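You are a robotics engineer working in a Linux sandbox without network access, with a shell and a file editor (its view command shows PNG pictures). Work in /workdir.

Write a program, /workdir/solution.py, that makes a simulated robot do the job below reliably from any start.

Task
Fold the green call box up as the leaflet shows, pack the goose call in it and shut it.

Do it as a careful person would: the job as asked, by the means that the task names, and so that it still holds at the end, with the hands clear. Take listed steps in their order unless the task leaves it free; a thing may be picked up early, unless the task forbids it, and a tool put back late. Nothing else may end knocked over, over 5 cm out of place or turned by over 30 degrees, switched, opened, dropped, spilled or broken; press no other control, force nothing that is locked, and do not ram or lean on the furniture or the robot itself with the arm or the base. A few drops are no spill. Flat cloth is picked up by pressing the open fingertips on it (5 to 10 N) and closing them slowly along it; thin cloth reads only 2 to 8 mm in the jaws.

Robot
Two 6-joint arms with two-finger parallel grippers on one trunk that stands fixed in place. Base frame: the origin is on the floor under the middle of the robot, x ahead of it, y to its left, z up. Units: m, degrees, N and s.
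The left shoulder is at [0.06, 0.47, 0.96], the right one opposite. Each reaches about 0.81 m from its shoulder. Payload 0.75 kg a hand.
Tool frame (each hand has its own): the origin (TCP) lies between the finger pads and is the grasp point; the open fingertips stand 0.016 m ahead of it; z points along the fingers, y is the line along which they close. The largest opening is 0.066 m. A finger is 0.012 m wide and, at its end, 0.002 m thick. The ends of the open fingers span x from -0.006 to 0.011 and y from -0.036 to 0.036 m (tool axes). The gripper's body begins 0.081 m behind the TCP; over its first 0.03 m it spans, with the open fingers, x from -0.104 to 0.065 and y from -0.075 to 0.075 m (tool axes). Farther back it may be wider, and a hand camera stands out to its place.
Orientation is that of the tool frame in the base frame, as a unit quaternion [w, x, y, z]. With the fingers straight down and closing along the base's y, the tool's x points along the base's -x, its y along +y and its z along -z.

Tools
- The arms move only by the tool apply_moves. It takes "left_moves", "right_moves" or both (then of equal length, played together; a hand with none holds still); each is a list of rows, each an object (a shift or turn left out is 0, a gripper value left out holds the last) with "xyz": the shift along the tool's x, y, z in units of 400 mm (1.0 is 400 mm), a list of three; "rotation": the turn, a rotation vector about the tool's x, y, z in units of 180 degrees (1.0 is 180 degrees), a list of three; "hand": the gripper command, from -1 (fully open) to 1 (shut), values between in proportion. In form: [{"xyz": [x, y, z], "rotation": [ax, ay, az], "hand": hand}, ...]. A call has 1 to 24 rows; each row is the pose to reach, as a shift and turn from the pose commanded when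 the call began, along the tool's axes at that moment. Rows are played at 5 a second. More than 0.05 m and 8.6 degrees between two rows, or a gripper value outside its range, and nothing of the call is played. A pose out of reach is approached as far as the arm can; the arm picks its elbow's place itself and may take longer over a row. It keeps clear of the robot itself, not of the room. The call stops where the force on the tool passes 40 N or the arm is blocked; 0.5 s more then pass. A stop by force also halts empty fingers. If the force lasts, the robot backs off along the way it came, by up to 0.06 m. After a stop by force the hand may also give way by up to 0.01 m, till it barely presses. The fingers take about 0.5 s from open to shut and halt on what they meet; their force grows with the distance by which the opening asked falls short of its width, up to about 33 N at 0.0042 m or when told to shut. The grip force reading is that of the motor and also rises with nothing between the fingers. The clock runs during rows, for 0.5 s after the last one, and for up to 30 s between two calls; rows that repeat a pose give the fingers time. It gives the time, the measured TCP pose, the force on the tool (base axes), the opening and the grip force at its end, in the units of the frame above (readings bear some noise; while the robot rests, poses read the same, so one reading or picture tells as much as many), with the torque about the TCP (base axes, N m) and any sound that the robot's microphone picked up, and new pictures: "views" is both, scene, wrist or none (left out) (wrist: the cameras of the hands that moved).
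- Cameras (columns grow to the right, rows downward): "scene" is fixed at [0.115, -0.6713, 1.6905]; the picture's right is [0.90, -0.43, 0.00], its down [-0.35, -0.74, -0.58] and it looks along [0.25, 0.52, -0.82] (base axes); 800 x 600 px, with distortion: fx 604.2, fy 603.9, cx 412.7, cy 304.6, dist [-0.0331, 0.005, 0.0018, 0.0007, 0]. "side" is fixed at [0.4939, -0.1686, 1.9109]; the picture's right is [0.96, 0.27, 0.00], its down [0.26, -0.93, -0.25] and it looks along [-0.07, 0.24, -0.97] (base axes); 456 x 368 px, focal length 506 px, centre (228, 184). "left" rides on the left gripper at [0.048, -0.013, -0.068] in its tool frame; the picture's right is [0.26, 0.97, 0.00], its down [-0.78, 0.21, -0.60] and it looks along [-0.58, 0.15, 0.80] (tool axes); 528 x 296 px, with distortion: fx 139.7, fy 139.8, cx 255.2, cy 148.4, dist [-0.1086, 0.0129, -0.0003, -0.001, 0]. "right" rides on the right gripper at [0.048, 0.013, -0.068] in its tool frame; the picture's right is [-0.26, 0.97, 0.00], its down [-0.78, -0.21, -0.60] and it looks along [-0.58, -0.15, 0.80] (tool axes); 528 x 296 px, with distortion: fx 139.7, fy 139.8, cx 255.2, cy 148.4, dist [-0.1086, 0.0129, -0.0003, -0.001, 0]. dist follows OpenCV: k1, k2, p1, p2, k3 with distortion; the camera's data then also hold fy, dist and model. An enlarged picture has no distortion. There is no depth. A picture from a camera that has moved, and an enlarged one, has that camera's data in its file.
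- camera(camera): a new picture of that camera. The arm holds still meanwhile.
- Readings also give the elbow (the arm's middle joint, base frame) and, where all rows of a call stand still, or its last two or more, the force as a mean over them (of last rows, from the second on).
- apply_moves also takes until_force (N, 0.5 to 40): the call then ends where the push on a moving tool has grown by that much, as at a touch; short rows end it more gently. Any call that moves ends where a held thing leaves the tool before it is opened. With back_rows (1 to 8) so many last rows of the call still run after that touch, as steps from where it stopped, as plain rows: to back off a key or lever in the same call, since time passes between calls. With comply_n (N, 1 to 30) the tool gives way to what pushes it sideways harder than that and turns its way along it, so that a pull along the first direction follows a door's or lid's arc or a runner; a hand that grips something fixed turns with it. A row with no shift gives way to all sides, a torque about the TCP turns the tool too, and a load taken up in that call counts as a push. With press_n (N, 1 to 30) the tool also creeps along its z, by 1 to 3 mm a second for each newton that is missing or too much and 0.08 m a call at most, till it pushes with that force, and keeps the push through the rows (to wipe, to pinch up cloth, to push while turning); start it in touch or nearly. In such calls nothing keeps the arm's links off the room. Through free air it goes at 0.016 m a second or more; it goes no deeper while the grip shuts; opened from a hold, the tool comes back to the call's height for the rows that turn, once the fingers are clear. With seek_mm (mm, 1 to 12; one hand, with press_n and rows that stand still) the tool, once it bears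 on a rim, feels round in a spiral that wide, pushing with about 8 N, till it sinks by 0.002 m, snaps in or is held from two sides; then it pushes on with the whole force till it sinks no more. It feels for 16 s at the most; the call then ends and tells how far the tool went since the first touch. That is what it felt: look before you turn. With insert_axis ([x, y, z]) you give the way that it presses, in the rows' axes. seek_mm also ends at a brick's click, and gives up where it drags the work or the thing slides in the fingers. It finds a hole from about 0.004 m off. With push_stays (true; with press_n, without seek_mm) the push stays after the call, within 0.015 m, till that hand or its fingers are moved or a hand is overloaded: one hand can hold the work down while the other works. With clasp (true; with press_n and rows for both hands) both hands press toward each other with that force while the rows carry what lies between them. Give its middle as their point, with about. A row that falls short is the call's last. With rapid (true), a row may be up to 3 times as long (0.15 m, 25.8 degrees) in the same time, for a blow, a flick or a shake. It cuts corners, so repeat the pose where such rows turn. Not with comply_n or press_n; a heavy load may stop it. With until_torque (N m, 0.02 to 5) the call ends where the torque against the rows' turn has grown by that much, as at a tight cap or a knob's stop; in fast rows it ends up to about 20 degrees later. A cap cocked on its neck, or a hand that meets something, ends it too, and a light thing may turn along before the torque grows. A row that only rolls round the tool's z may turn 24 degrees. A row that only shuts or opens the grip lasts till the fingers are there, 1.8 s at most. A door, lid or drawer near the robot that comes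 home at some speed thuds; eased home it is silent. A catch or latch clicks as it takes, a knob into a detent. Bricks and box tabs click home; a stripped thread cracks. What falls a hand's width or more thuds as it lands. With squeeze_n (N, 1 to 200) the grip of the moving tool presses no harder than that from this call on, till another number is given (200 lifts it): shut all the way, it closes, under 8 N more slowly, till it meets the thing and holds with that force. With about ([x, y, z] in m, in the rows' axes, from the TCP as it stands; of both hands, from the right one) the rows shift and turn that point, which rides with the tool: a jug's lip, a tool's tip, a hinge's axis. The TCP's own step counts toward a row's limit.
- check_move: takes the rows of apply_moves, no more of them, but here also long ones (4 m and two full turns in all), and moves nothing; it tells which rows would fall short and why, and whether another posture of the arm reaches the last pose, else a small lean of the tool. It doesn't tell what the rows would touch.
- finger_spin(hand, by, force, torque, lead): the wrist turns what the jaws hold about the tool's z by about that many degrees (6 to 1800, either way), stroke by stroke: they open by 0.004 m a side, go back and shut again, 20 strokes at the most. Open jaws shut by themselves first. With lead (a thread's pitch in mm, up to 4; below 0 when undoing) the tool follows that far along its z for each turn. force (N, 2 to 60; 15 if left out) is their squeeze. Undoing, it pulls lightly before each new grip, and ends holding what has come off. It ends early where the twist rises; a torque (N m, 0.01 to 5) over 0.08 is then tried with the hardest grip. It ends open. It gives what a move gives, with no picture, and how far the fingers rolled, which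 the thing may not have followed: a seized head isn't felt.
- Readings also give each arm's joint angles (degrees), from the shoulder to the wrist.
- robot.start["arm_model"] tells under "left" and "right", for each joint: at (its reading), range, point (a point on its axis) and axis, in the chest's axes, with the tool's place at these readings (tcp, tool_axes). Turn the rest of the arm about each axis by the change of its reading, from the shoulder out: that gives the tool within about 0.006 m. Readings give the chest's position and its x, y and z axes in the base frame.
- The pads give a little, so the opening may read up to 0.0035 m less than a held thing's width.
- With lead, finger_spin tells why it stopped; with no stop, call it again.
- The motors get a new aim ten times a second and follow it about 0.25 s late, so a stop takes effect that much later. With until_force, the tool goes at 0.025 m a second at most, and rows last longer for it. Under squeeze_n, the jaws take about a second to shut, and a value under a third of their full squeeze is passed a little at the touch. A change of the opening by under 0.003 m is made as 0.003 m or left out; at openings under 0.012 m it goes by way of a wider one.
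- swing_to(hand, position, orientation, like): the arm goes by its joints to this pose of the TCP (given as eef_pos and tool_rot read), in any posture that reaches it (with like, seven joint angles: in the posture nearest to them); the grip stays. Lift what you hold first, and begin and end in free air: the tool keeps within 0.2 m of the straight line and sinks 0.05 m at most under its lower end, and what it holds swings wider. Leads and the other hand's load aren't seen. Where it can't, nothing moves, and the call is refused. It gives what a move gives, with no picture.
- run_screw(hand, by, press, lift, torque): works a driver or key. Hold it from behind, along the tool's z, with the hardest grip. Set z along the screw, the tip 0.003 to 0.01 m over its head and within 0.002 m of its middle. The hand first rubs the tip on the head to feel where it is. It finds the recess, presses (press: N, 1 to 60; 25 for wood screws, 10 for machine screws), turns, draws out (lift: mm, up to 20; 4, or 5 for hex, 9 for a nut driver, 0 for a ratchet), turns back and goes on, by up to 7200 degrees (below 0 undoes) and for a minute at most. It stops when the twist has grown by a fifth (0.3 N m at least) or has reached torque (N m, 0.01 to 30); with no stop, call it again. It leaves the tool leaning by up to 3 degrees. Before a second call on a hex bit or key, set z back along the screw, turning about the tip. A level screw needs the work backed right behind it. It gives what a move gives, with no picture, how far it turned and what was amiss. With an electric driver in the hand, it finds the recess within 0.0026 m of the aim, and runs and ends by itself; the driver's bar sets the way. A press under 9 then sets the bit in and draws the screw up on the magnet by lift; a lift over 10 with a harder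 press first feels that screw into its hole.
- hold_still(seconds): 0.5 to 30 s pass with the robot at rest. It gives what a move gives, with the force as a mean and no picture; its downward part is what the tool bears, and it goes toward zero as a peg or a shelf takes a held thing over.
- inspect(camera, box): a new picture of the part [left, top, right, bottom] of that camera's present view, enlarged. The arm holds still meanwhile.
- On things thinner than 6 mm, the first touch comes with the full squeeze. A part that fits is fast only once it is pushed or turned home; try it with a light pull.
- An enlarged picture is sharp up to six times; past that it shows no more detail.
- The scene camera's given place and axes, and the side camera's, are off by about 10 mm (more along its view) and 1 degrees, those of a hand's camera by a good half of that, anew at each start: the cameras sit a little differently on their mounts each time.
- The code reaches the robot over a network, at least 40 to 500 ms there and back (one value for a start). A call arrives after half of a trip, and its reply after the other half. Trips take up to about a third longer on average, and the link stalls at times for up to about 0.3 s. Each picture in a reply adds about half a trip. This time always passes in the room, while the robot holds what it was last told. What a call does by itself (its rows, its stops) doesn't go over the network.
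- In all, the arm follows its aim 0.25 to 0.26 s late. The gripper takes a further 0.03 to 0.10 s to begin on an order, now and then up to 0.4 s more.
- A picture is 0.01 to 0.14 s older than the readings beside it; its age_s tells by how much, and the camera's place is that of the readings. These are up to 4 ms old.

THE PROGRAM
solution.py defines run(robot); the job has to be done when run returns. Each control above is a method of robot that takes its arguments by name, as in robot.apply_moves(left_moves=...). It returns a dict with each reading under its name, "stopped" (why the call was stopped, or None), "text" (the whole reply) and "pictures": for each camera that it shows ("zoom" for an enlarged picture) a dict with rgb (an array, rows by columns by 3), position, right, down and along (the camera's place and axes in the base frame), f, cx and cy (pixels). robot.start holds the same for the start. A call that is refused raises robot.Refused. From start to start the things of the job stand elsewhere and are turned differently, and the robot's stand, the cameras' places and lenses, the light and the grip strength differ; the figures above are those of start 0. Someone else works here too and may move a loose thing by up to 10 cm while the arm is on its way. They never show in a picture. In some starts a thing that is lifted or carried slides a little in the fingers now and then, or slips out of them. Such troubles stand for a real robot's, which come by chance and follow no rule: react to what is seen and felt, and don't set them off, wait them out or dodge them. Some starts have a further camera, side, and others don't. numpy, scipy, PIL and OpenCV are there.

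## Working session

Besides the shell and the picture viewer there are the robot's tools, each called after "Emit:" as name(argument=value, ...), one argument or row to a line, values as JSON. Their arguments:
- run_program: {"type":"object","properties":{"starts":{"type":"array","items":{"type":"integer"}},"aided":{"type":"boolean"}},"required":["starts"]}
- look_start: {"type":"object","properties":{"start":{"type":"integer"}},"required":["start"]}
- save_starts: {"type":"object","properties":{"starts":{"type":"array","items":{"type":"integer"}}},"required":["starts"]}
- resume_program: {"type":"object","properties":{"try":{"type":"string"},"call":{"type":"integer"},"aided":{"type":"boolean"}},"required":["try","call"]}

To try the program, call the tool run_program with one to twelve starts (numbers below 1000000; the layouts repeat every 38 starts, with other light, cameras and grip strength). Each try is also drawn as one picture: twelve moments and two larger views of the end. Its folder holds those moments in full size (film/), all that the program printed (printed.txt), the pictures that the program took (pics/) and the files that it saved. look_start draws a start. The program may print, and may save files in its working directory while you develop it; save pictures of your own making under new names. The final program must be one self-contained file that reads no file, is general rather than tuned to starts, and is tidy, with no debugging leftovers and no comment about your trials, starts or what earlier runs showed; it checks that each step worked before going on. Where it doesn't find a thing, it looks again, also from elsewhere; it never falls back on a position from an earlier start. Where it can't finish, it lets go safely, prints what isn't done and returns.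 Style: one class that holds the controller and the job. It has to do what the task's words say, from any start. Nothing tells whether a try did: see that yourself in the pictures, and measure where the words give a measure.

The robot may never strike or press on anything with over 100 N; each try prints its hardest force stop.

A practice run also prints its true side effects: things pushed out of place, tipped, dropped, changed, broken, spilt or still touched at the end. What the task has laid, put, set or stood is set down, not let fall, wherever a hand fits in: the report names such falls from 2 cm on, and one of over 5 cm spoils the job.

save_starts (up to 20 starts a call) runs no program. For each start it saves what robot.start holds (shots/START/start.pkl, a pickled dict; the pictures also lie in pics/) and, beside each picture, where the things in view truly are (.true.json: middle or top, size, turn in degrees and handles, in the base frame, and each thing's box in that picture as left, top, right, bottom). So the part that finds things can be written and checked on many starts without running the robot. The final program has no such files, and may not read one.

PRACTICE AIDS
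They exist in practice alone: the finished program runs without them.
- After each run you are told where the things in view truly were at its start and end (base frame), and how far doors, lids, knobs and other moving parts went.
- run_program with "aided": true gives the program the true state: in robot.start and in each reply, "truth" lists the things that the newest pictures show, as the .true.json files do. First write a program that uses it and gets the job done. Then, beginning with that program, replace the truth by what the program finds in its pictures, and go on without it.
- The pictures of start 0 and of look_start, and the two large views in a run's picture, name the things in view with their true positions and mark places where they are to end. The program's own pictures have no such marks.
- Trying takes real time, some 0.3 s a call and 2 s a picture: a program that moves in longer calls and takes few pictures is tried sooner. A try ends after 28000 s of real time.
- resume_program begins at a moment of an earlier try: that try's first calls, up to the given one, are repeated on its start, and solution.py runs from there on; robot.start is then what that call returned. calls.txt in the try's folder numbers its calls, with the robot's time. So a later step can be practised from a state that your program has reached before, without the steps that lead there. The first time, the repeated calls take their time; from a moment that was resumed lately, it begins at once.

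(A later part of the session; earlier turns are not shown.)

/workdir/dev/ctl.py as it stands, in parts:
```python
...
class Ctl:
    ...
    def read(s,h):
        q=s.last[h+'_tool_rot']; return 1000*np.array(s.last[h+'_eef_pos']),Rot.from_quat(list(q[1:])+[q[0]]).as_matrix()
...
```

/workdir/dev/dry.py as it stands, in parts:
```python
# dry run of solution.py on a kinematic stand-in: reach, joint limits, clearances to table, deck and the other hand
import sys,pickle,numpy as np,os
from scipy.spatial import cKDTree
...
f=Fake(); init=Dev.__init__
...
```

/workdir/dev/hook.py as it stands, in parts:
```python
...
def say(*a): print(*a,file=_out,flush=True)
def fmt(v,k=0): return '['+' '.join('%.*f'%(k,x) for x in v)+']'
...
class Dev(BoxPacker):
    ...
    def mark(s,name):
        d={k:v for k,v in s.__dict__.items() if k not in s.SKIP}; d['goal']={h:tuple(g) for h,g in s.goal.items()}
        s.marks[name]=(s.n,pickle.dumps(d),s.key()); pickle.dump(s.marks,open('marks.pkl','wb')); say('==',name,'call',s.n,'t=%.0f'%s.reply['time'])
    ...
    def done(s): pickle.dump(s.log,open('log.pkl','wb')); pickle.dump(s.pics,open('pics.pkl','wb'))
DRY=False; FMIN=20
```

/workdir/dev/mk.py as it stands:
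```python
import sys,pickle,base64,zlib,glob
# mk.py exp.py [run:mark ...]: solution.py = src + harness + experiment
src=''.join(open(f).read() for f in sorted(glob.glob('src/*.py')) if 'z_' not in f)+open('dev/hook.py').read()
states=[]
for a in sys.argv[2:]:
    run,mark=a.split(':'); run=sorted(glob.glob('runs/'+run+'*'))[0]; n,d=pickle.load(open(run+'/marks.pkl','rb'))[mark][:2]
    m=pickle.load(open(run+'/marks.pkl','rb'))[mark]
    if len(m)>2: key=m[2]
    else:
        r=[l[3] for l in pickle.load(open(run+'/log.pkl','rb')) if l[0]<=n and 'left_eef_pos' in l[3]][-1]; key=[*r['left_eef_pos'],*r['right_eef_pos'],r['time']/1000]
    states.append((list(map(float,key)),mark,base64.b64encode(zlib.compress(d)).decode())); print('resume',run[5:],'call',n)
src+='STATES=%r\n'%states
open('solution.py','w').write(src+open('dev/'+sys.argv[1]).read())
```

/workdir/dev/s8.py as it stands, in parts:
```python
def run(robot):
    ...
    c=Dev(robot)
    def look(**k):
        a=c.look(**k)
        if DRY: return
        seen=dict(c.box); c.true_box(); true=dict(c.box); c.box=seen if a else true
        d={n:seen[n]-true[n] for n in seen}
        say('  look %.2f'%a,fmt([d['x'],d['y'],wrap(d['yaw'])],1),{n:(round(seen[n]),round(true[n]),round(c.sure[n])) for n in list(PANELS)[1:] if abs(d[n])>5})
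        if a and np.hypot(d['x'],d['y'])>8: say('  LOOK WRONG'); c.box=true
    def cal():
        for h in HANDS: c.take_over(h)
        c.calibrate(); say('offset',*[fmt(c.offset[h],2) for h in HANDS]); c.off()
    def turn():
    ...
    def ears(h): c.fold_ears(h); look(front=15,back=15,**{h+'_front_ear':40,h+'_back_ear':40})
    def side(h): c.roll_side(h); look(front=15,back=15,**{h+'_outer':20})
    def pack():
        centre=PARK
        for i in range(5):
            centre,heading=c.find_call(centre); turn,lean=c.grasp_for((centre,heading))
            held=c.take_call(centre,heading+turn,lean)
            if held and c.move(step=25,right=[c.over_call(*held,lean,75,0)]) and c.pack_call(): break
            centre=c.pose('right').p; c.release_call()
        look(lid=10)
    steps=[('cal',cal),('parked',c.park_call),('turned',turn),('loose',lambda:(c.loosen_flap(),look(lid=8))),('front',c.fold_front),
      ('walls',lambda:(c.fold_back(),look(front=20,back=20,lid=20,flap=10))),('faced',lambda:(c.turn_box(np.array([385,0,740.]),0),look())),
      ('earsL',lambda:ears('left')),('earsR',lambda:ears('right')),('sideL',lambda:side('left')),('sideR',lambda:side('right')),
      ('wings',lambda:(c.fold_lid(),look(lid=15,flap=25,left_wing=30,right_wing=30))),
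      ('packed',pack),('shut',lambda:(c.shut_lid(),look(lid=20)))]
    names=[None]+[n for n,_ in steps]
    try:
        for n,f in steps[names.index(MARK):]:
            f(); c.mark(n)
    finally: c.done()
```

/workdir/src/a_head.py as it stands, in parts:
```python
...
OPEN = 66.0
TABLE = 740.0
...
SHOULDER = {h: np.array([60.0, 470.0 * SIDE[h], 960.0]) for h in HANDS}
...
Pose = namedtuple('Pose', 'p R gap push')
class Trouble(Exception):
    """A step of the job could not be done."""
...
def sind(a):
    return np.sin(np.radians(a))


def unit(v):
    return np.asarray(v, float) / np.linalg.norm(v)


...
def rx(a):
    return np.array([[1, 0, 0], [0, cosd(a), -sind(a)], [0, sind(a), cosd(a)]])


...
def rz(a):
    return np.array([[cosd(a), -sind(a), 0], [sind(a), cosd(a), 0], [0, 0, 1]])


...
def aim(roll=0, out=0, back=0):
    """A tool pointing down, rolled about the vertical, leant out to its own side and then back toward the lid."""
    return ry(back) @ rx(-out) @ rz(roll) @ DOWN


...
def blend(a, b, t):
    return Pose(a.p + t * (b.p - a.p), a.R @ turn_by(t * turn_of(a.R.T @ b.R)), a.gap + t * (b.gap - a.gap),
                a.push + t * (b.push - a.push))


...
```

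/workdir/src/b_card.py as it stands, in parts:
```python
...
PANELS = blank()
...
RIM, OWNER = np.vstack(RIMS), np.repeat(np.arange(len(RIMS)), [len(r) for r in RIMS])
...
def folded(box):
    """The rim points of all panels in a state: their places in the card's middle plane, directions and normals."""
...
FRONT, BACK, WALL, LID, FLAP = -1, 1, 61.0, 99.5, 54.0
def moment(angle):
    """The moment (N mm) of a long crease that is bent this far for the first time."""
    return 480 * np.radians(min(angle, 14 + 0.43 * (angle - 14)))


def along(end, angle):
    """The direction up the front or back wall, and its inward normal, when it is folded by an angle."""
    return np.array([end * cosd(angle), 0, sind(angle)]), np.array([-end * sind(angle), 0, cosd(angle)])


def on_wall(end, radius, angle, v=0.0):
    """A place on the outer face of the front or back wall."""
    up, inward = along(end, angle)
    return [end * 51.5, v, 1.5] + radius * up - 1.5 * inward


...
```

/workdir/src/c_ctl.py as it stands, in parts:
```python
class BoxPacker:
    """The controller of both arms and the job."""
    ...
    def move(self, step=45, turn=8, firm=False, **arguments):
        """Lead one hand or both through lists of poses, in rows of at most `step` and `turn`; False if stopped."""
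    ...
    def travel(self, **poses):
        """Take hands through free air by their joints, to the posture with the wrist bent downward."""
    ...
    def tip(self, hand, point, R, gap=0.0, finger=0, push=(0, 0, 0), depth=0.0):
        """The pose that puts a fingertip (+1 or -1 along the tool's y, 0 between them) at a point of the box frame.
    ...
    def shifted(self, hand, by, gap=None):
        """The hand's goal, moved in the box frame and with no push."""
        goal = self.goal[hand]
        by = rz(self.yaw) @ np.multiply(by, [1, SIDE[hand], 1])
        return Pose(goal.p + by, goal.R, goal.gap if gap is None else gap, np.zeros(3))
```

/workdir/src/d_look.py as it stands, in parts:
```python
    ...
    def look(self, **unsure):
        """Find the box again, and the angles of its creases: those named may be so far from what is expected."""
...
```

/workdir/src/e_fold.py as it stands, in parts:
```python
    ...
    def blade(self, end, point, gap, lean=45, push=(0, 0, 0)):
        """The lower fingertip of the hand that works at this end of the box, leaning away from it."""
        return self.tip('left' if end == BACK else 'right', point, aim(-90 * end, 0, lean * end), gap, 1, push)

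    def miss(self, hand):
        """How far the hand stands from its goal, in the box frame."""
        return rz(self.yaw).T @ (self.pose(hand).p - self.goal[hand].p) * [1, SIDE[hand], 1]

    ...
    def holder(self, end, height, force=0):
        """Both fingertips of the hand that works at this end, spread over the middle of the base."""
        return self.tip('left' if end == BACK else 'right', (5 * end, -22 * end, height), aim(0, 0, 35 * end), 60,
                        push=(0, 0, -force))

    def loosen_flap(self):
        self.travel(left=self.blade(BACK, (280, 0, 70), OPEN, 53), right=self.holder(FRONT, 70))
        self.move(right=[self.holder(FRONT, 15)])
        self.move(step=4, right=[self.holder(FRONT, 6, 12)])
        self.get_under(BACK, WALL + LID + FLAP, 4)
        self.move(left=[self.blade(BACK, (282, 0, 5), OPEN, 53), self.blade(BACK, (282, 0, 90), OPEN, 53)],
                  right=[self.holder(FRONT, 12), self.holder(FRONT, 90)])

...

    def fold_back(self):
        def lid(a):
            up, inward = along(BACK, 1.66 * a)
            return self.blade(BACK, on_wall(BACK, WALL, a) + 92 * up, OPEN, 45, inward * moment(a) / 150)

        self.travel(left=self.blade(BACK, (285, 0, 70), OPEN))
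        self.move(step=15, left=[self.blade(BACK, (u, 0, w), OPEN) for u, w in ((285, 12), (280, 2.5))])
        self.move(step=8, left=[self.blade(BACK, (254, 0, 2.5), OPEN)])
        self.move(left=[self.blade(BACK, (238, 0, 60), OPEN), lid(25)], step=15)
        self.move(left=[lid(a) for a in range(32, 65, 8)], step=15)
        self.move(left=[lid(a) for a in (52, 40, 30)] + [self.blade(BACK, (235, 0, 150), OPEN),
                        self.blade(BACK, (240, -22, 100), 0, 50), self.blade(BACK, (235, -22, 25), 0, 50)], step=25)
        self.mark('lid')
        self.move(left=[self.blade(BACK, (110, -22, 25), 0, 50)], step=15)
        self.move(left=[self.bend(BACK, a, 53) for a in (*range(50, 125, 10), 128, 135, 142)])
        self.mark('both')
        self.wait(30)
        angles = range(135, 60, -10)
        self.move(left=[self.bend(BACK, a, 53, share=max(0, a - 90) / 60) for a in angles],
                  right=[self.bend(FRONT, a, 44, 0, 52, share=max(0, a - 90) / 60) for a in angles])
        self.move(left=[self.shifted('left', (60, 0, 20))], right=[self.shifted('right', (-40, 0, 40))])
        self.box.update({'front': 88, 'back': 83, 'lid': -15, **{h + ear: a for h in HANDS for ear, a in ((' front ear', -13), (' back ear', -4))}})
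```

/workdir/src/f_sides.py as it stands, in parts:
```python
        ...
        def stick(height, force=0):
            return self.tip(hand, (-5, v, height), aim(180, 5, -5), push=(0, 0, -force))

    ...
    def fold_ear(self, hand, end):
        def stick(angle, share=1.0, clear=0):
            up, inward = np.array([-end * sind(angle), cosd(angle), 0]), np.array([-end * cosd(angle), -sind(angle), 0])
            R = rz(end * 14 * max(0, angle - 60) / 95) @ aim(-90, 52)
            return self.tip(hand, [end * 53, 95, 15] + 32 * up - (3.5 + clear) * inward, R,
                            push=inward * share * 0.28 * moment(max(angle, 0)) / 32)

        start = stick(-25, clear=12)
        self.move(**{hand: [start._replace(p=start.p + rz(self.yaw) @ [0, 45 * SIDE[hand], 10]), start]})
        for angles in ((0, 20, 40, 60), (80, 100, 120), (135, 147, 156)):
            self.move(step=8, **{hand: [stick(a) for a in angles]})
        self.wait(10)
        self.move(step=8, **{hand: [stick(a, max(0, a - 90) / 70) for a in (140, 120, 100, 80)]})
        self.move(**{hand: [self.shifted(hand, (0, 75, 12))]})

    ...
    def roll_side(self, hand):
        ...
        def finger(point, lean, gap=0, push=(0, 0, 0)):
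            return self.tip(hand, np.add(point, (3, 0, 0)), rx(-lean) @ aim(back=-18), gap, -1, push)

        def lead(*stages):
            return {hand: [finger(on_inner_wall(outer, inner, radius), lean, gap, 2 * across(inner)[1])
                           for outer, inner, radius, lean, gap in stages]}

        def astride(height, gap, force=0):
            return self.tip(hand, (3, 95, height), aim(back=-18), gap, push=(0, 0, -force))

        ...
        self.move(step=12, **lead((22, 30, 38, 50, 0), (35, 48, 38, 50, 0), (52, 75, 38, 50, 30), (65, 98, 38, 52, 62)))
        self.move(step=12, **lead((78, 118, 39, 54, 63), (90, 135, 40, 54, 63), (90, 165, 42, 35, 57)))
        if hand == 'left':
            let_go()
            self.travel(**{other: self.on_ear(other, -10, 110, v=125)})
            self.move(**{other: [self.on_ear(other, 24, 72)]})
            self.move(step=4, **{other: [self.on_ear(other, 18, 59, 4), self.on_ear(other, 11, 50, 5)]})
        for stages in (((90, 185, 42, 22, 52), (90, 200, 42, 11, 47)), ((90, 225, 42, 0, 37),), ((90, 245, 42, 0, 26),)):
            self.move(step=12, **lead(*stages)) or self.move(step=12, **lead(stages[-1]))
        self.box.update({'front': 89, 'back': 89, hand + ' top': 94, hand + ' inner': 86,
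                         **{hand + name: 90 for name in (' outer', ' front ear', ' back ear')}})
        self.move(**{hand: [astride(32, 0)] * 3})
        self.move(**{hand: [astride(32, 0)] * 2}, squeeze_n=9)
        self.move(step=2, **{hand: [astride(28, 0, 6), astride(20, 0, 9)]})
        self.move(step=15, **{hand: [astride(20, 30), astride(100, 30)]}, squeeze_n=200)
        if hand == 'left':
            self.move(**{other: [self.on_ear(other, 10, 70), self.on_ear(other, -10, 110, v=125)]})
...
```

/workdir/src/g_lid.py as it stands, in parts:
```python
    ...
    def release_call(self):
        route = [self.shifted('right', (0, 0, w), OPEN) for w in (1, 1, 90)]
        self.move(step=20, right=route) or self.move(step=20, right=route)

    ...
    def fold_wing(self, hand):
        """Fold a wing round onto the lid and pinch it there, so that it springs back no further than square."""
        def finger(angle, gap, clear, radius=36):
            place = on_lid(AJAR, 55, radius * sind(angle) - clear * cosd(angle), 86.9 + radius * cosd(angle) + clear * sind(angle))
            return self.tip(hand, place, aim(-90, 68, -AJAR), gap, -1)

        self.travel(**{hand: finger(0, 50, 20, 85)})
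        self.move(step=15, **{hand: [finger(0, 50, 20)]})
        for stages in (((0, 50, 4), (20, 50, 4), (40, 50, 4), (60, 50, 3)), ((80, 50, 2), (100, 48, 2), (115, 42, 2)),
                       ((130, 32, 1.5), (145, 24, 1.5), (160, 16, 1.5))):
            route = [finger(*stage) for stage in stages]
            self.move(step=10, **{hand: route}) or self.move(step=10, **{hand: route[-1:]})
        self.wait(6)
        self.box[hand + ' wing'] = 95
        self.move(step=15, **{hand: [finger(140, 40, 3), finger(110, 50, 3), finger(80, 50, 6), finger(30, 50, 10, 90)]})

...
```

```bash
cd /workdir && cat > dev/p1.py <<'E'
def run(robot):
    global FMIN; FMIN=0
    c=Dev(robot)
    def ang(*n): return fmt([c.T['green call box '+k]['now'] for k in n],1)
    def pry(end,length,v,top,lean,push,err,down):
        hand,out='left' if end==BACK else 'right',np.array([end,0,0])
        at=c.blade(end,on_wall(end,length+err,0,v)+[0,0,.4],36,lean)
        lever=np.cross([0,0,1],at.p-SHOULDER[hand]); inward=rz(c.yaw)@-out
        def arc(gone,up=0,force=0,down=0):
            R=rz(-np.degrees(gone/(lever@inward)))
            return Pose(SHOULDER[hand]+R@(at.p-SHOULDER[hand])+[0,0,up],R@at.R,at.gap,force*np.sign(lever@inward)*unit(lever)-[0,0,down])
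        c.move(step=20,**{hand:[arc(7,25),arc(7,7)]})
        c.move(step=2,**{hand:[arc(7,0,0,down)]})
        c.move(step=2,**{hand:[arc(0,0,f,down) for f in (1,push/2,push,push)]})
        route=[]
        for w in (.5,1,2,3,4.5,7,*np.arange(12,top+1,6)):
            a=np.degrees(np.arcsin(w/length)); up,n=along(end,a)
            P=c.blade(end,on_wall(end,length+err-a*(length-WALL)/800,a,v)+.4*n,36,lean,n*moment(a)/length-(push if end==FRONT else max(4,push-w/2))*up)
            t=min(1,w/4); route.append(P._replace(push=t*P.push+(1-t)*arc(0,0,push,down).push))
        c.move(step=12,**{hand:route})
        if not DRY: say('RES',end,'lean',lean,'push',push,'err',err,'down',down,ang('front wall') if end==FRONT else ang('back wall','lid','tuck flap'))
        c.move(step=12,**{hand:[arc(0,10,push/3),arc(12,10)]})
    try:
        c.travel(left=c.blade(BACK,(280,0,70),36,15),right=c.holder(FRONT,70))
        c.move(right=[c.holder(FRONT,15)]); c.move(step=4,right=[c.holder(FRONT,6,8)])
        for lean,push,err,down in((15,8,0,3),(15,8,3,3),(15,8,-3,3),(15,5,0,3),(15,8,0,5),(15,8,0,1)): pry(BACK,WALL+LID+FLAP,0,30,lean,push,err,down)
        c.move(left=[c.blade(BACK,(282,0,90),36,15)],right=[c.holder(FRONT,12),c.holder(FRONT,90)])
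        c.look()
        c.travel(right=c.blade(FRONT,(-135,22,70),36,15)); c.holder=lambda e,w,f=0:c.tip('left',(15,-22,w),aim(0,0,35),60,push=(0,0,-f)); c.travel(left=c.holder(BACK,70))
        c.move(left=[c.holder(BACK,15)]); c.move(step=4,left=[c.holder(BACK,6,10)])
        for lean,push,err,down in((15,10,0,3),(15,10,3,3),(15,10,-3,3),(15,7,0,3),(15,10,0,5),(15,10,0,1)): pry(FRONT,WALL-.5,22,12,lean,push,err,down)
    finally: c.__dict__.pop('holder',0); c.done()
E
python3 dev/mk.py p1.py 048_start21:turned 048_start12:turned 048_start36:turned 048_start2:turned && python3 dev/dry.py 21
```

```text
resume 048_start21 call 77
resume 048_start12 call 68
resume 048_start36 call 85
resume 048_start2 call 76
time 124 calls 69
```

Emit:
resume_program(
  try="048_start21",
  call=77,
  aided=true,
)

```text
start 21: the program ran to its end; ended at 222 s after 85 calls; force stops 3, the hardest at 40 N; side effects: call box is still touched; picture: runs/051_start21/film.png
truly, at the start (base frame, m): green call box middle [0.341, 0.029, 0.741], turned -77.0 degrees; goose call middle [0.399, -0.267, 0.756], turned -81.0 degrees; green call box inside top [0.345, 0.03, 0.743], turned -77.0 degrees; green call box left outer wall middle [0.312, 0.155, 0.741], turned to -0.0 degrees (shut 90.0, open 0.0); green call box left back ear middle [0.393, 0.162, 0.741], turned to 0.0 degrees (shut 90.0, open 0.0); green call box back wall middle [0.421, 0.048, 0.741], turned to -0.0 degrees (shut 90.0, open 0.0); green call box left wall top middle [0.304, 0.188, 0.741], turned to -0.0 degrees (shut 90.0, open 0.0); green call box left front ear middle [0.236, 0.125, 0.741], turned to -0.0 degrees (shut 90.0, open 0.0); green call box front wall middle [0.262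, 0.011, 0.741], turned to 0.0 degrees (shut 90.0, open 0.0); green call box left inner wall middle [0.296, 0.22, 0.741], turned to -0.0 degrees (shut 90.0, open 0.0); green call box right front ear middle [0.29, -0.104, 0.741], turned to -0.0 degrees (shut 90.0, open 0.0); green call box right wall top middle [0.379, -0.129, 0.741], turned to -0.0 degrees (shut 90.0, open 0.0); green call box right outer wall middle [0.371, -0.096, 0.741], turned to -0.0 degrees (shut 90.0, open 0.0); green call box right inner wall middle [0.387, -0.161, 0.741], turned to -0.0 degrees (shut 90.0, open 0.0); green call box left lid wing middle [0.474, 0.173, 0.741], turned to 0.0 degrees (shut 90.0, open 0.0); green call box lid middle [0.499, 0.067, 0.741], turned to -0.0 degrees (shut 90.0, open 0.0)
truly, at the end (base frame, m): green call box middle [0.341, 0.056, 0.741], turned 1.0 degrees; goose call middle [0.575, -0.276, 0.756], turned -91.0 degrees; green call box inside top [0.341, 0.06, 0.743], turned 1.0 degrees; green call box front wall middle [0.343, -0.025, 0.742], turned to 0.1 degrees (shut 90.0, open 0.0); green call box back wall middle [0.34, 0.139, 0.742], turned to 0.1 degrees (shut 90.0, open 0.0); green call box right front ear middle [0.46, -0.023, 0.742], turned to 0.7 degrees (shut 90.0, open 0.0); green call box right outer wall middle [0.47, 0.058, 0.742], turned to 0.7 degrees (shut 90.0, open 0.0); green call box right back ear middle [0.458, 0.139, 0.742], turned to 0.7 degrees (shut 90.0, open 0.0); green call box lid middle [0.339, 0.219, 0.742], turned to -0.1 degrees (shut 90.0, open 0.0); green call box right wall top middle [0.504, 0.059, 0.742], turned to -0.1 degrees (shut 90.0, open 0.0); green call box left back ear middle [0.223, 0.135, 0.742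], turned to 0.3 degrees (shut 90.0, open 0.0); green call box left outer wall middle [0.212, 0.055, 0.742], turned to 0.6 degrees (shut 90.0, open 0.0); green call box right lid wing middle [0.448, 0.22, 0.742], turned to 0.4 degrees (shut 90.0, open 0.0); green call box left front ear middle [0.225, -0.026, 0.742], turned to 0.3 degrees (shut 90.0, open 0.0); green call box right inner wall middle [0.537, 0.059, 0.743], turned to -0.1 degrees (shut 90.0, open 0.0); green call box left wall top middle [0.179, 0.054, 0.742], turned to -0.1 degrees (shut 90.0, open 0.0)
truly, parts that move: green call box left outer wall turns from 90 (shut) to 0 (open) degrees: -0 at the start, -0 to 0.6 on the way, 0.6 at the end; green call box left back ear turns from 90 (shut) to 0 (open) degrees: 0 at the start, 0 to 0.3 on the way, 0.3 at the end; green call box back wall turns from 90 (shut) to 0 (open) degrees: -0 at the start, -0 to 4.9 on the way, 0.1 at the end; green call box left wall top turns from 90 (shut) to 0 (open) degrees: -0 at the start, -0.1 to -0 on the way, -0.1 at the end; green call box left front ear turns from 90 (shut) to 0 (open) degrees: -0 at the start, -0 to 0.3 on the way, 0.3 at the end; green call box front wall turns from 90 (shut) to 0 (open) degrees: 0 at the start, 0 to 8.2 on the way, 0.1 at the end; green call box left inner wall turns from 90 (shut) to 0 (open) degrees: -0 at the start, -0 to -0 on the way, -0 at the end; green call box right front ear turns from 90 (shut) to 0 (open) degrees: -0 at the start, -0 to 0.7 on the way, 0.7 at the end
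```

```bash
cd /workdir; cut -c1-120 runs/051*/out.txt | grep -v "^#[0-9]* [LR]\[[-0-9 ]* \(7\|8\|9\|1[0-9]\)\] e[^F]*F[^|]*|$"
```

```text
#78 L[279 -2 71] e[-1 -2 1] F[3 4 3] R[-5 22 68] e[-0 -0 -2] F[-11 -11 2] | box=(337,50,742,93) call=(575,-276,756,-91)
#80 R[-6 20 7] e[-1 -2 1] F[-2 -0 17] | box=(337,50,741,93)
#82 L[272 -3 0] e[-1 2 -0] F[2 1 14] |
#83 L[271 -3 0] e[5 -3 -0] F[10 -5 14] | box=(337,51,741,93)
#84 L[263 2 28] e[1 2 -3] F[4 2 -10] | B=4 Lid=4 T=1 box=(337,50,741,94)
RES 1 lean 15 push 8 err 0 down 3 [4.2 4.1 0.8]
#85 L[279 -6 10] e[0 2 -1] F[1 1 4] | B=0 Lid=0 box=(338,50,741,93)
#86 L[276 -5 8] e[-0 -0 0] F[0 -3 5] | box=(338,50,741,94)
#87 L[277 -3 -0] e[1 2 -1] F[3 2 14] |
#88 L[275 -3 0] e[6 -3 -0] F[11 -2 15] |
#89 L[261 0 31] e[-4 0 -0] F[1 0 -9] |
RES 1 lean 15 push 8 err 3 down 3 [0.0 -0.0 0.8]
#91 L[271 -3 5] e[1 2 -2] F[1 0 4] |
#92 L[271 -2 -0] e[1 3 -1] F[4 3 15] |
#93 L[270 -2 0] e[7 -2 -0] F[14 -2 12] |
#94 L[262 2 27] e[3 2 -2] F[5 1 -10] | B=4 Lid=4
RES 1 lean 15 push 8 err -3 down 3 [4.1 4.4 0.7]
#95 L[277 -5 8] e[1 3 -2] F[1 4 4] | B=0 Lid=0 box=(338,49,741,94)
#96 L[272 -3 6] e[-1 1 -2] F[1 -1 4] |
#97 L[273 -3 -0] e[-0 1 -1] F[3 2 13] |
#98 L[272 -4 0] e[6 -4 -0] F[10 -6 18] | box=(338,50,741,94)
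#99 L[262 2 28] e[-0 2 -2] F[3 3 -10] | B=5 Lid=4 box=(338,49,741,94)
RES 1 lean 15 push 5 err 0 down 3 [4.6 4.3 0.7]
#100 L[278 -7 10] e[0 1 -1] F[-1 -1 3] | B=0 Lid=0 box=(339,49,741,94)
#102 L[274 -2 0] e[1 2 -0] F[2 1 17] |
#103 L[272 -2 0] e[6 -3 -0] F[13 -4 16] |
#104 L[264 4 1] e[2 4 -29] F[-0 1 -2] | Ro=1 stopped in row 3 (right hand): the force on the tool passed its limit at 40
#105 |
#106 |
#108 L[263 3 29] e[0 2 -2] F[4 2 -9] | B=4 Lid=4 box=(339,50,741,94)
RES 1 lean 15 push 8 err 0 down 5 [4.3 4.2 0.8]
#109 L[277 -7 10] e[-1 1 -1] F[-1 -2 5] | B=0 Lid=0 box=(340,50,741,93)
#111 L[274 -3 0] e[1 2 -0] F[4 5 11] |
#112 L[269 -1 0] e[3 -1 -0] F[8 -4 8] |
#113 L[262 2 30] e[-0 2 -1] F[3 1 -10] | B=5 Lid=4 Ro=0 box=(340,49,741,93)
RES 1 lean 15 push 8 err 0 down 1 [4.9 4.4 0.8]
#114 L[279 -7 9] e[1 1 -1] F[1 0 4] | B=0 Lid=0 box=(341,49,741,93)
#115 L[281 -1 89] e[-1 -1 -1] F[-0 -0 -10] R[-4 24 91] e[1 2 1] F[1 1 -6] |
#116 L[326 -5 176] e[0 2 -1] F[-1 -8 -2] R[-147 -31 198] e[1 -0 -2] F[6 9 -2] |
#121 R[-135 21 70] e[0 -1 -0] F[-9 -9 1] |
#122 L[13 -19 72] e[-2 2 2] F[7 6 4] |
#124 L[16 -18 5] e[1 4 -1] F[5 3 21] |
#126 R[-121 27 1] e[-1 -2 0] F[-4 -3 15] |
#127 R[-121 27 1] e[-9 5 0] F[-17 -1 14] |
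#128 R[-111 16 1] e[-0 -6 -12] F[4 4 3] | Rbe=1 Ro=1 box=(340,51,741,92) stopped in row 3 (left hand): the force on the 
#129 |
#130 | Ro=0 box=(340,51,742,92)
#131 L[16 -19 5] e[1 3 -1] F[12 7 24] | box=(341,51,741,92)
#132 R[-110 17 9] e[1 -5 -4] F[-8 1 -11] | F=8
RES -1 lean 15 push 10 err 0 down 3 [7.7]
#133 R[-128 35 6] e[-4 -0 -4] F[3 3 2] | F=0
#135 R[-123 28 1] e[-1 -2 0] F[-8 -9 12] |
#136 R[-123 27 1] e[-8 5 0] F[-16 1 12] |
#137 R[-111 13 1] e[3 -9 -12] F[-2 -3 -0] | stopped in row 3 (left hand): the force on the tool passed its limit at 40 N
#138 |
#139 | box=(341,52,741,92)
#140 L[15 -20 5] e[0 2 -1] F[1 0 15] |
#141 R[-109 14 10] e[5 -8 -4] F[-7 -1 -10] | F=8 box=(342,52,741,92)
RES -1 lean 15 push 10 err 3 down 3 [8.0]
#142 R[-133 33 5] e[-5 -3 -6] F[4 6 1] | F=0
#144 R[-117 26 1] e[-1 -4 0] F[-11 -11 15] |
#145 R[-117 26 1] e[-8 4 0] F[-15 3 15] |
#146 R[-107 19 8] e[1 -3 -4] F[-10 -1 -10] | F=7 Rfe=1 Ro=1 box=(342,54,741,92)
RES -1 lean 15 push 10 err -3 down 3 [6.7]
#147 R[-124 36 6] e[-2 0 -5] F[4 4 2] | F=0
#149 R[-121 28 1] e[-2 -2 0] F[-11 -9 15] |
#150 R[-121 28 1] e[-9 6 1] F[-15 -2 16] |
#151 R[-107 14 8] e[4 -8 -4] F[-7 -3 -12] | F=7 box=(341,54,741,92)
RES -1 lean 15 push 7 err 0 down 3 [7.1]
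#152 R[-128 34 5] e[-4 -1 -5] F[-0 -0 1] | F=0
#153 R[-120 27 6] e[-1 -3 -1] F[2 1 3] |
#154 R[-120 25 1] e[-1 -5 0] F[-7 -8 19] |
#155 R[-120 25 1] e[-8 3 0] F[-16 1 20] |
#156 R[-89 7 20] e[22 -15 8] F[-0 -1 -7] | box=(342,56,741,91)
RES -1 lean 15 push 10 err 0 down 5 [0.3]
#158 R[-119 28 5] e[-0 -1 -2] F[2 2 5] |
#159 R[-120 28 1] e[-1 -2 0] F[-5 -4 10] |
#160 R[-120 28 1] e[-8 6 1] F[-9 7 12] | box=(342,55,741,91)
#161 R[-105 12 10] e[6 -9 -3] F[-6 -1 -11] | F=8 Lo=1 box=(341,56,741,91)
RES -1 lean 15 push 10 err 0 down 1 [8.2]
#162 R[-127 36 8] e[-3 1 -2] F[2 2 3] | F=0
```

```bash
cd /workdir && python3 - <<'E'
s=open('src/e_fold.py').read()
old=s[s.index("    def miss(self, hand):"):s.index("    def fold_back(self):")]
new='''    def hold_base(self, end, height=6, force=0):
        """Both fingertips of the hand that works at this end, spread over the base."""
        return self.tip('left' if end == BACK else 'right', (15 * end, -22 * end, height), aim(0, 0, 35 * end), 60,
                        push=(0, 0, -force))

    def pry(self, end, length, v, top, force, clear):
        """Raise the edge at one end of the flat blank by friction alone, until a crease takes a set.

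        The fingertip is too blunt to slide under, and it jams on the table. So it is set down beside the edge, and
        the soft waist joint swings it against the edge while it is slowly eased off the table.
        """
        hand, other = ('left', 'right') if end == BACK else ('right', 'left')
        at = self.blade(end, on_wall(end, length, 0, v) + [0, 0, 0.4], 36, 15)
        lever, inward = np.cross([0, 0, 1], at.p - SHOULDER[hand]), rz(self.yaw) @ [-end, 0, 0]

        def swung(short, up, push=0, down=0):
            R = rz(-np.degrees(short / (lever @ inward)))
            return Pose(SHOULDER[hand] + R @ (at.p - SHOULDER[hand]) + [0, 0, up], R @ at.R, at.gap,
                        push * unit(lever * (lever @ inward)) - [0, 0, down])

        def raised(angle):
            up, normal = along(end, angle)
            place = on_wall(end, length - angle * (length - WALL) / 800, angle, v) + 0.4 * normal
            return self.blade(end, place, 36, 15, normal * moment(angle) / length - up * force * (1 - angle * length / 14000))

        self.travel(**{hand: swung(15, 60), other: self.hold_base(-end, 60)})
        self.move(step=20, **{hand: [swung(clear, 7)], other: [self.hold_base(-end, 15)]})
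        self.move(step=2, **{hand: [swung(clear, 0, 0, 3)], other: [self.hold_base(-end, force=force)]})
        angles = [*np.degrees(np.array([3, 4, 5.5, 8]) / length), *np.linspace(0, top, 13)[2 + (end == FRONT):]]
        route = [blend(swung(clear, 0, 2, 3), swung(0, 0, 3, 3), t) for t in (0.3, 0.6)]
        route += [blend(swung(0, 0, 3, 3), raised(angles[0]), t) for t in np.linspace(0, 1, 16)]
        self.move(step=12, **{hand: route + [raised(angle) for angle in angles[1:]]})
        self.move(step=12, **{hand: [raised(top / 2)._replace(push=np.zeros(3)), swung(22, length * sind(top / 2))]})
        self.move(**{hand: [swung(30, 90)], other: [self.hold_base(-end, 12), self.hold_base(-end, 90)]})

    def loosen(self):
        """Give the front wall and the lid enough of a set for a finger to get under them."""
        for clear in (5, 7, 4, 9, 5, 7, 4, 9, 0):
            points = folded(self.box)[0]
            front, flap = (points[OWNER == list(PANELS).index(name), 2].max() - TABLE < 12 for name in ('front', 'flap'))
            if not (front or flap):
                return
            if clear and front:
                self.pry(FRONT, WALL - 0.5, 32, 40, 10, clear)
            elif clear:
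                self.pry(BACK, WALL + LID + FLAP, 0, 35, 8, clear)
            self.look(front=25, back=6, lid=12, flap=6)
        raise Trouble('no fingertip gets under the blank')

    def bend(self, end, angle, radius, gap=0, lean=50, v=22, share=1.0):
        return self.blade(end, on_wall(end, radius, angle, -end * v), gap, lean,
                          along(end, angle)[1] * share * moment(angle) / radius)

    def fold_front(self):
        self.travel(right=self.blade(FRONT, (-135, 22, 70), 50, 50), left=self.hold_base(BACK, 70))
        self.move(step=20, right=[self.blade(FRONT, (-125, 22, 14), 50, 50)], left=[self.hold_base(BACK, 15)])
        self.move(step=4, right=[self.blade(FRONT, (u, 22, 5), 50, 50) for u in (-118, -102)],
                  left=[self.hold_base(BACK, force=10)])
        self.move(step=10, right=[self.blade(FRONT, on_wall(FRONT, WALL, a, 22) + [9, 0, -7.5], 55 - a / 3, 55 - a / 3,
                                             along(FRONT, a)[1] * moment(a) / WALL) for a in (23, 31)])
        for angles in ((40, 50, 60), (70, 80, 90), (100, 110, 120), (128, 134, 140)):
            self.move(right=[self.bend(FRONT, a, 44, 25, min(40 + a / 10, 52)) for a in angles])
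        self.move(right=[self.bend(FRONT, 140, 44, 0, 52)], left=[self.hold_base(BACK, 12), self.shifted('left', (60, 0, 90))])

'''
s=s.replace(old,new)
s=s.replace("""        self.move(step=15, left=[self.blade(BACK, (u, 0, w), OPEN) for u, w in ((285, 12), (280, 2.5))])
        self.move(step=8, left=[self.blade(BACK, (254, 0, 2.5), OPEN)])
""","""        self.move(step=15, left=[self.blade(BACK, (285, 0, 14), OPEN)])
        self.move(step=6, left=[self.blade(BACK, (u, 0, 5), OPEN) for u in (278, 252)])
""")
open('src/e_fold.py','w').write(s)
s=open('dev/s8.py').read()
s=s.replace("""    def look(**k):
        a=c.look(**k)
        if DRY: return
""","""    def look(**k):
        a=BoxPacker.look(c,**k)
        if DRY:
            if 'flap' in k and 'front' in k and c.box['back']<20: c.box.update(**({'lid':8} if c.box['front'] else {'front':18}))
            return a
""").replace("c.box=true\n    def cal","c.box=true\n        return a\n    Dev.look=lambda s,**k:look(**k)\n    def cal").replace("lambda:(c.loosen_flap(),look(lid=8))","c.loosen")
s=s.replace("f(); c.mark(n)","f(); c.mark(n)\n            if n==UNTIL: break")
open('dev/s8.py','w').write(s)
s=open('dev/mk.py').read().replace("import sys,","import os,sys,").replace("src+='STATES=%r\\n'%states","src+='STATES=%r\\nUNTIL=%r\\n'%(states,os.environ.get('U'))")
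open('dev/mk.py','w').write(s)
E
U=faced python3 dev/mk.py s8.py 048_start21:turned 048_start12:turned 048_start36:turned 048_start2:turned && python3 dev/dry.py 21
```

```text
resume 048_start21 call 77
resume 048_start12 call 68
resume 048_start36 call 85
resume 048_start2 call 76Traceback (most recent call last):
  File "/workdir/dev/dry.py", line 73, in <module>
    G['run'](f); print('time %.0f calls %d'%(f.t,f.n))
    ~~~~~~~~^^^
  File "<string>", line 1281, in run
  File "<string>", line 849, in loosen
Trouble: no fingertip gets under the blank
```

```bash
cd /workdir && head -20 dev/s8.py; grep -n "^Dev\|^G\[" dev/dry.py | cut -c1-200
```

```text
def run(robot):
    global FMIN; FMIN=16
    c=Dev(robot)
    def look(**k):
        a=BoxPacker.look(c,**k)
        if DRY:
            if 'flap' in k and 'front' in k and c.box['back']<20: c.box.update(**({'lid':8} if c.box['front'] else {'front':18}))
            return a
        seen=dict(c.box); c.true_box(); true=dict(c.box); c.box=seen if a else true
        d={n:seen[n]-true[n] for n in seen}
        say('  look %.2f'%a,fmt([d['x'],d['y'],wrap(d['yaw'])],1),{n:(round(seen[n]),round(true[n]),round(c.sure[n])) for n in list(PANELS)[1:] if abs(d[n])>5})
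        if a and np.hypot(d['x'],d['y'])>8: say('  LOOK WRONG'); c.box=true
        return a
    Dev.look=lambda s,**k:look(**k)
    def cal():
        for h in HANDS: c.take_over(h)
        c.calibrate(); say('offset',*[fmt(c.offset[h],2) for h in HANDS]); c.off()
    def turn():
        for i in range(6):
            look()
62:Dev.miss=lambda s,h:np.zeros(3); Dev.view=lambda s,c:None; G['on_fingers']=lambda v,m:m
63:G['search']=lambda v,b,*a:dict(f.dev.box); G['fit']=lambda v,b,l,*a,**k:(b,1,dict.fromkeys(l,0)); G['edges']=lambda *a:None; G['adjust']=lambda b,sh,o,m:(b,o,m,0); G['settle']=lambda v,b,l:b
64:G['calls_in']=lambda v:[(0,*getattr(f.dev,'callat',(G['PARK'],90)))]
67:Dev.release_call=rel
72:Dev.travel=trav
73:G['run'](f); print('time %.0f calls %d'%(f.t,f.n))
```

```bash
cd /workdir && sed -i "s/if c.box\['front'\] else/if c.box['front']>5 else/" dev/s8.py && U=faced python3 dev/mk.py s8.py 048_start21:turned 048_start12:turned 048_start36:turned 048_start2:turned && python3 dev/dry.py 21
```

```text
resume 048_start21 call 77
resume 048_start12 call 68
resume 048_start36 call 85
resume 048_start2 call 76
== loose call 93 t=42
== front call 102 t=56
== lid call 108 t=73
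== both call 110 t=78
== walls call 114 t=113
== faced call 119 t=127
time 127 calls 42
```

```bash
cd /workdir && python3 - <<'E'
s=open('src/f_sides.py').read()
s=s.replace("start = stick(-25, clear=12)","start = stick(-25, clear=26)")
s=s.replace("np.add(point, (3, 0, 0)), rx(-lean) @ aim(back=-18)","np.add(point, (5, 0, 0)), rx(-lean) @ aim(back=-25)").replace("self.tip(hand, (3, 95, height), aim(back=-18)","self.tip(hand, (5, 95, height), aim(back=-25)")
s=s.replace("self.move(step=12, **lead(*stages)) or self.move(step=12, **lead(stages[-1]))","self.move(step=12, **lead(*stages))")
open('src/f_sides.py','w').write(s)
s=open('src/g_lid.py').read()
s=s.replace("self.move(step=20, right=route) or self.move(step=20, right=route)","self.move(step=20, right=route)").replace("""            route = [finger(*stage) for stage in stages]
            self.move(step=10, **{hand: route}) or self.move(step=10, **{hand: route[-1:]})
""","""            self.move(step=10, **{hand: [finger(*stage) for stage in stages]})
""")
open('src/g_lid.py','w').write(s)
s=open('dev/s8.py').read()
s=s.replace("look(front=15,back=15,**{h+'_outer':20})","look(front=15,back=15,**{h+'_outer':40,h+'_top':40,h+'_inner':40})")
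open('dev/s8.py','w').write(s)
E
python3 dev/mk.py s8.py && python3 dev/dry.py 21
```

```text
== cal call 22 t=47
== parked call 29 t=63
== turned call 35 t=78
== loose call 51 t=119
  #59 ['fold_front:864'] {'right table': 3}
== front call 60 t=134
== lid call 66 t=150
== both call 68 t=156
== walls call 72 t=191
== faced call 77 t=205
== earsL call 97 t=265
== earsR call 117 t=326
  #125 ['roll_side:974'] {'left singular': 13}
  #130 ['roll_side:981'] {'left jump': -41, 'left singular': 10}
== sideL call 142 t=374
  #150 ['roll_side:974'] {'right singular': 13}
  #151 ['roll_side:981'] {'right jump': -41, 'right singular': 10}
== sideR call 163 t=416
== held call 171 t=435
== wingL call 178 t=454
  #182 ['turn:1112'] {'left deck': 6}
== flap call 185 t=468
== wings call 196 t=495
  #200 ['pack_call:1077'] {'right box': 14}
== packed call 205 t=519
== shut call 224 t=577
time 577 calls 224
```

```bash
cd /workdir && sed -n 864p solution.py; python3 - <<'E'
s=open('src/f_sides.py').read()
s=s.replace("np.add(point, (5, 0, 0)), rx(-lean) @ aim(back=-25)","np.add(point, (3, 0, 0)), rx(-lean) @ aim(back=min(lean, 30) / 3 - 25)")
open('src/f_sides.py','w').write(s)
E
python3 dev/mk.py s8.py && python3 dev/dry.py 21 | grep '#'
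```

```text
        self.move(right=[self.bend(FRONT, 140, 44, 0, 52)], left=[self.hold_base(BACK, 12), self.shifted('left', (60, 0, 90))])
  #59 ['fold_front:864'] {'right table': 3}
  #130 ['roll_side:981'] {'left jump': -21}
  #151 ['roll_side:981'] {'right jump': -21}
  #182 ['turn:1112'] {'left deck': 6}
  #200 ['pack_call:1077'] {'right box': 14}
```

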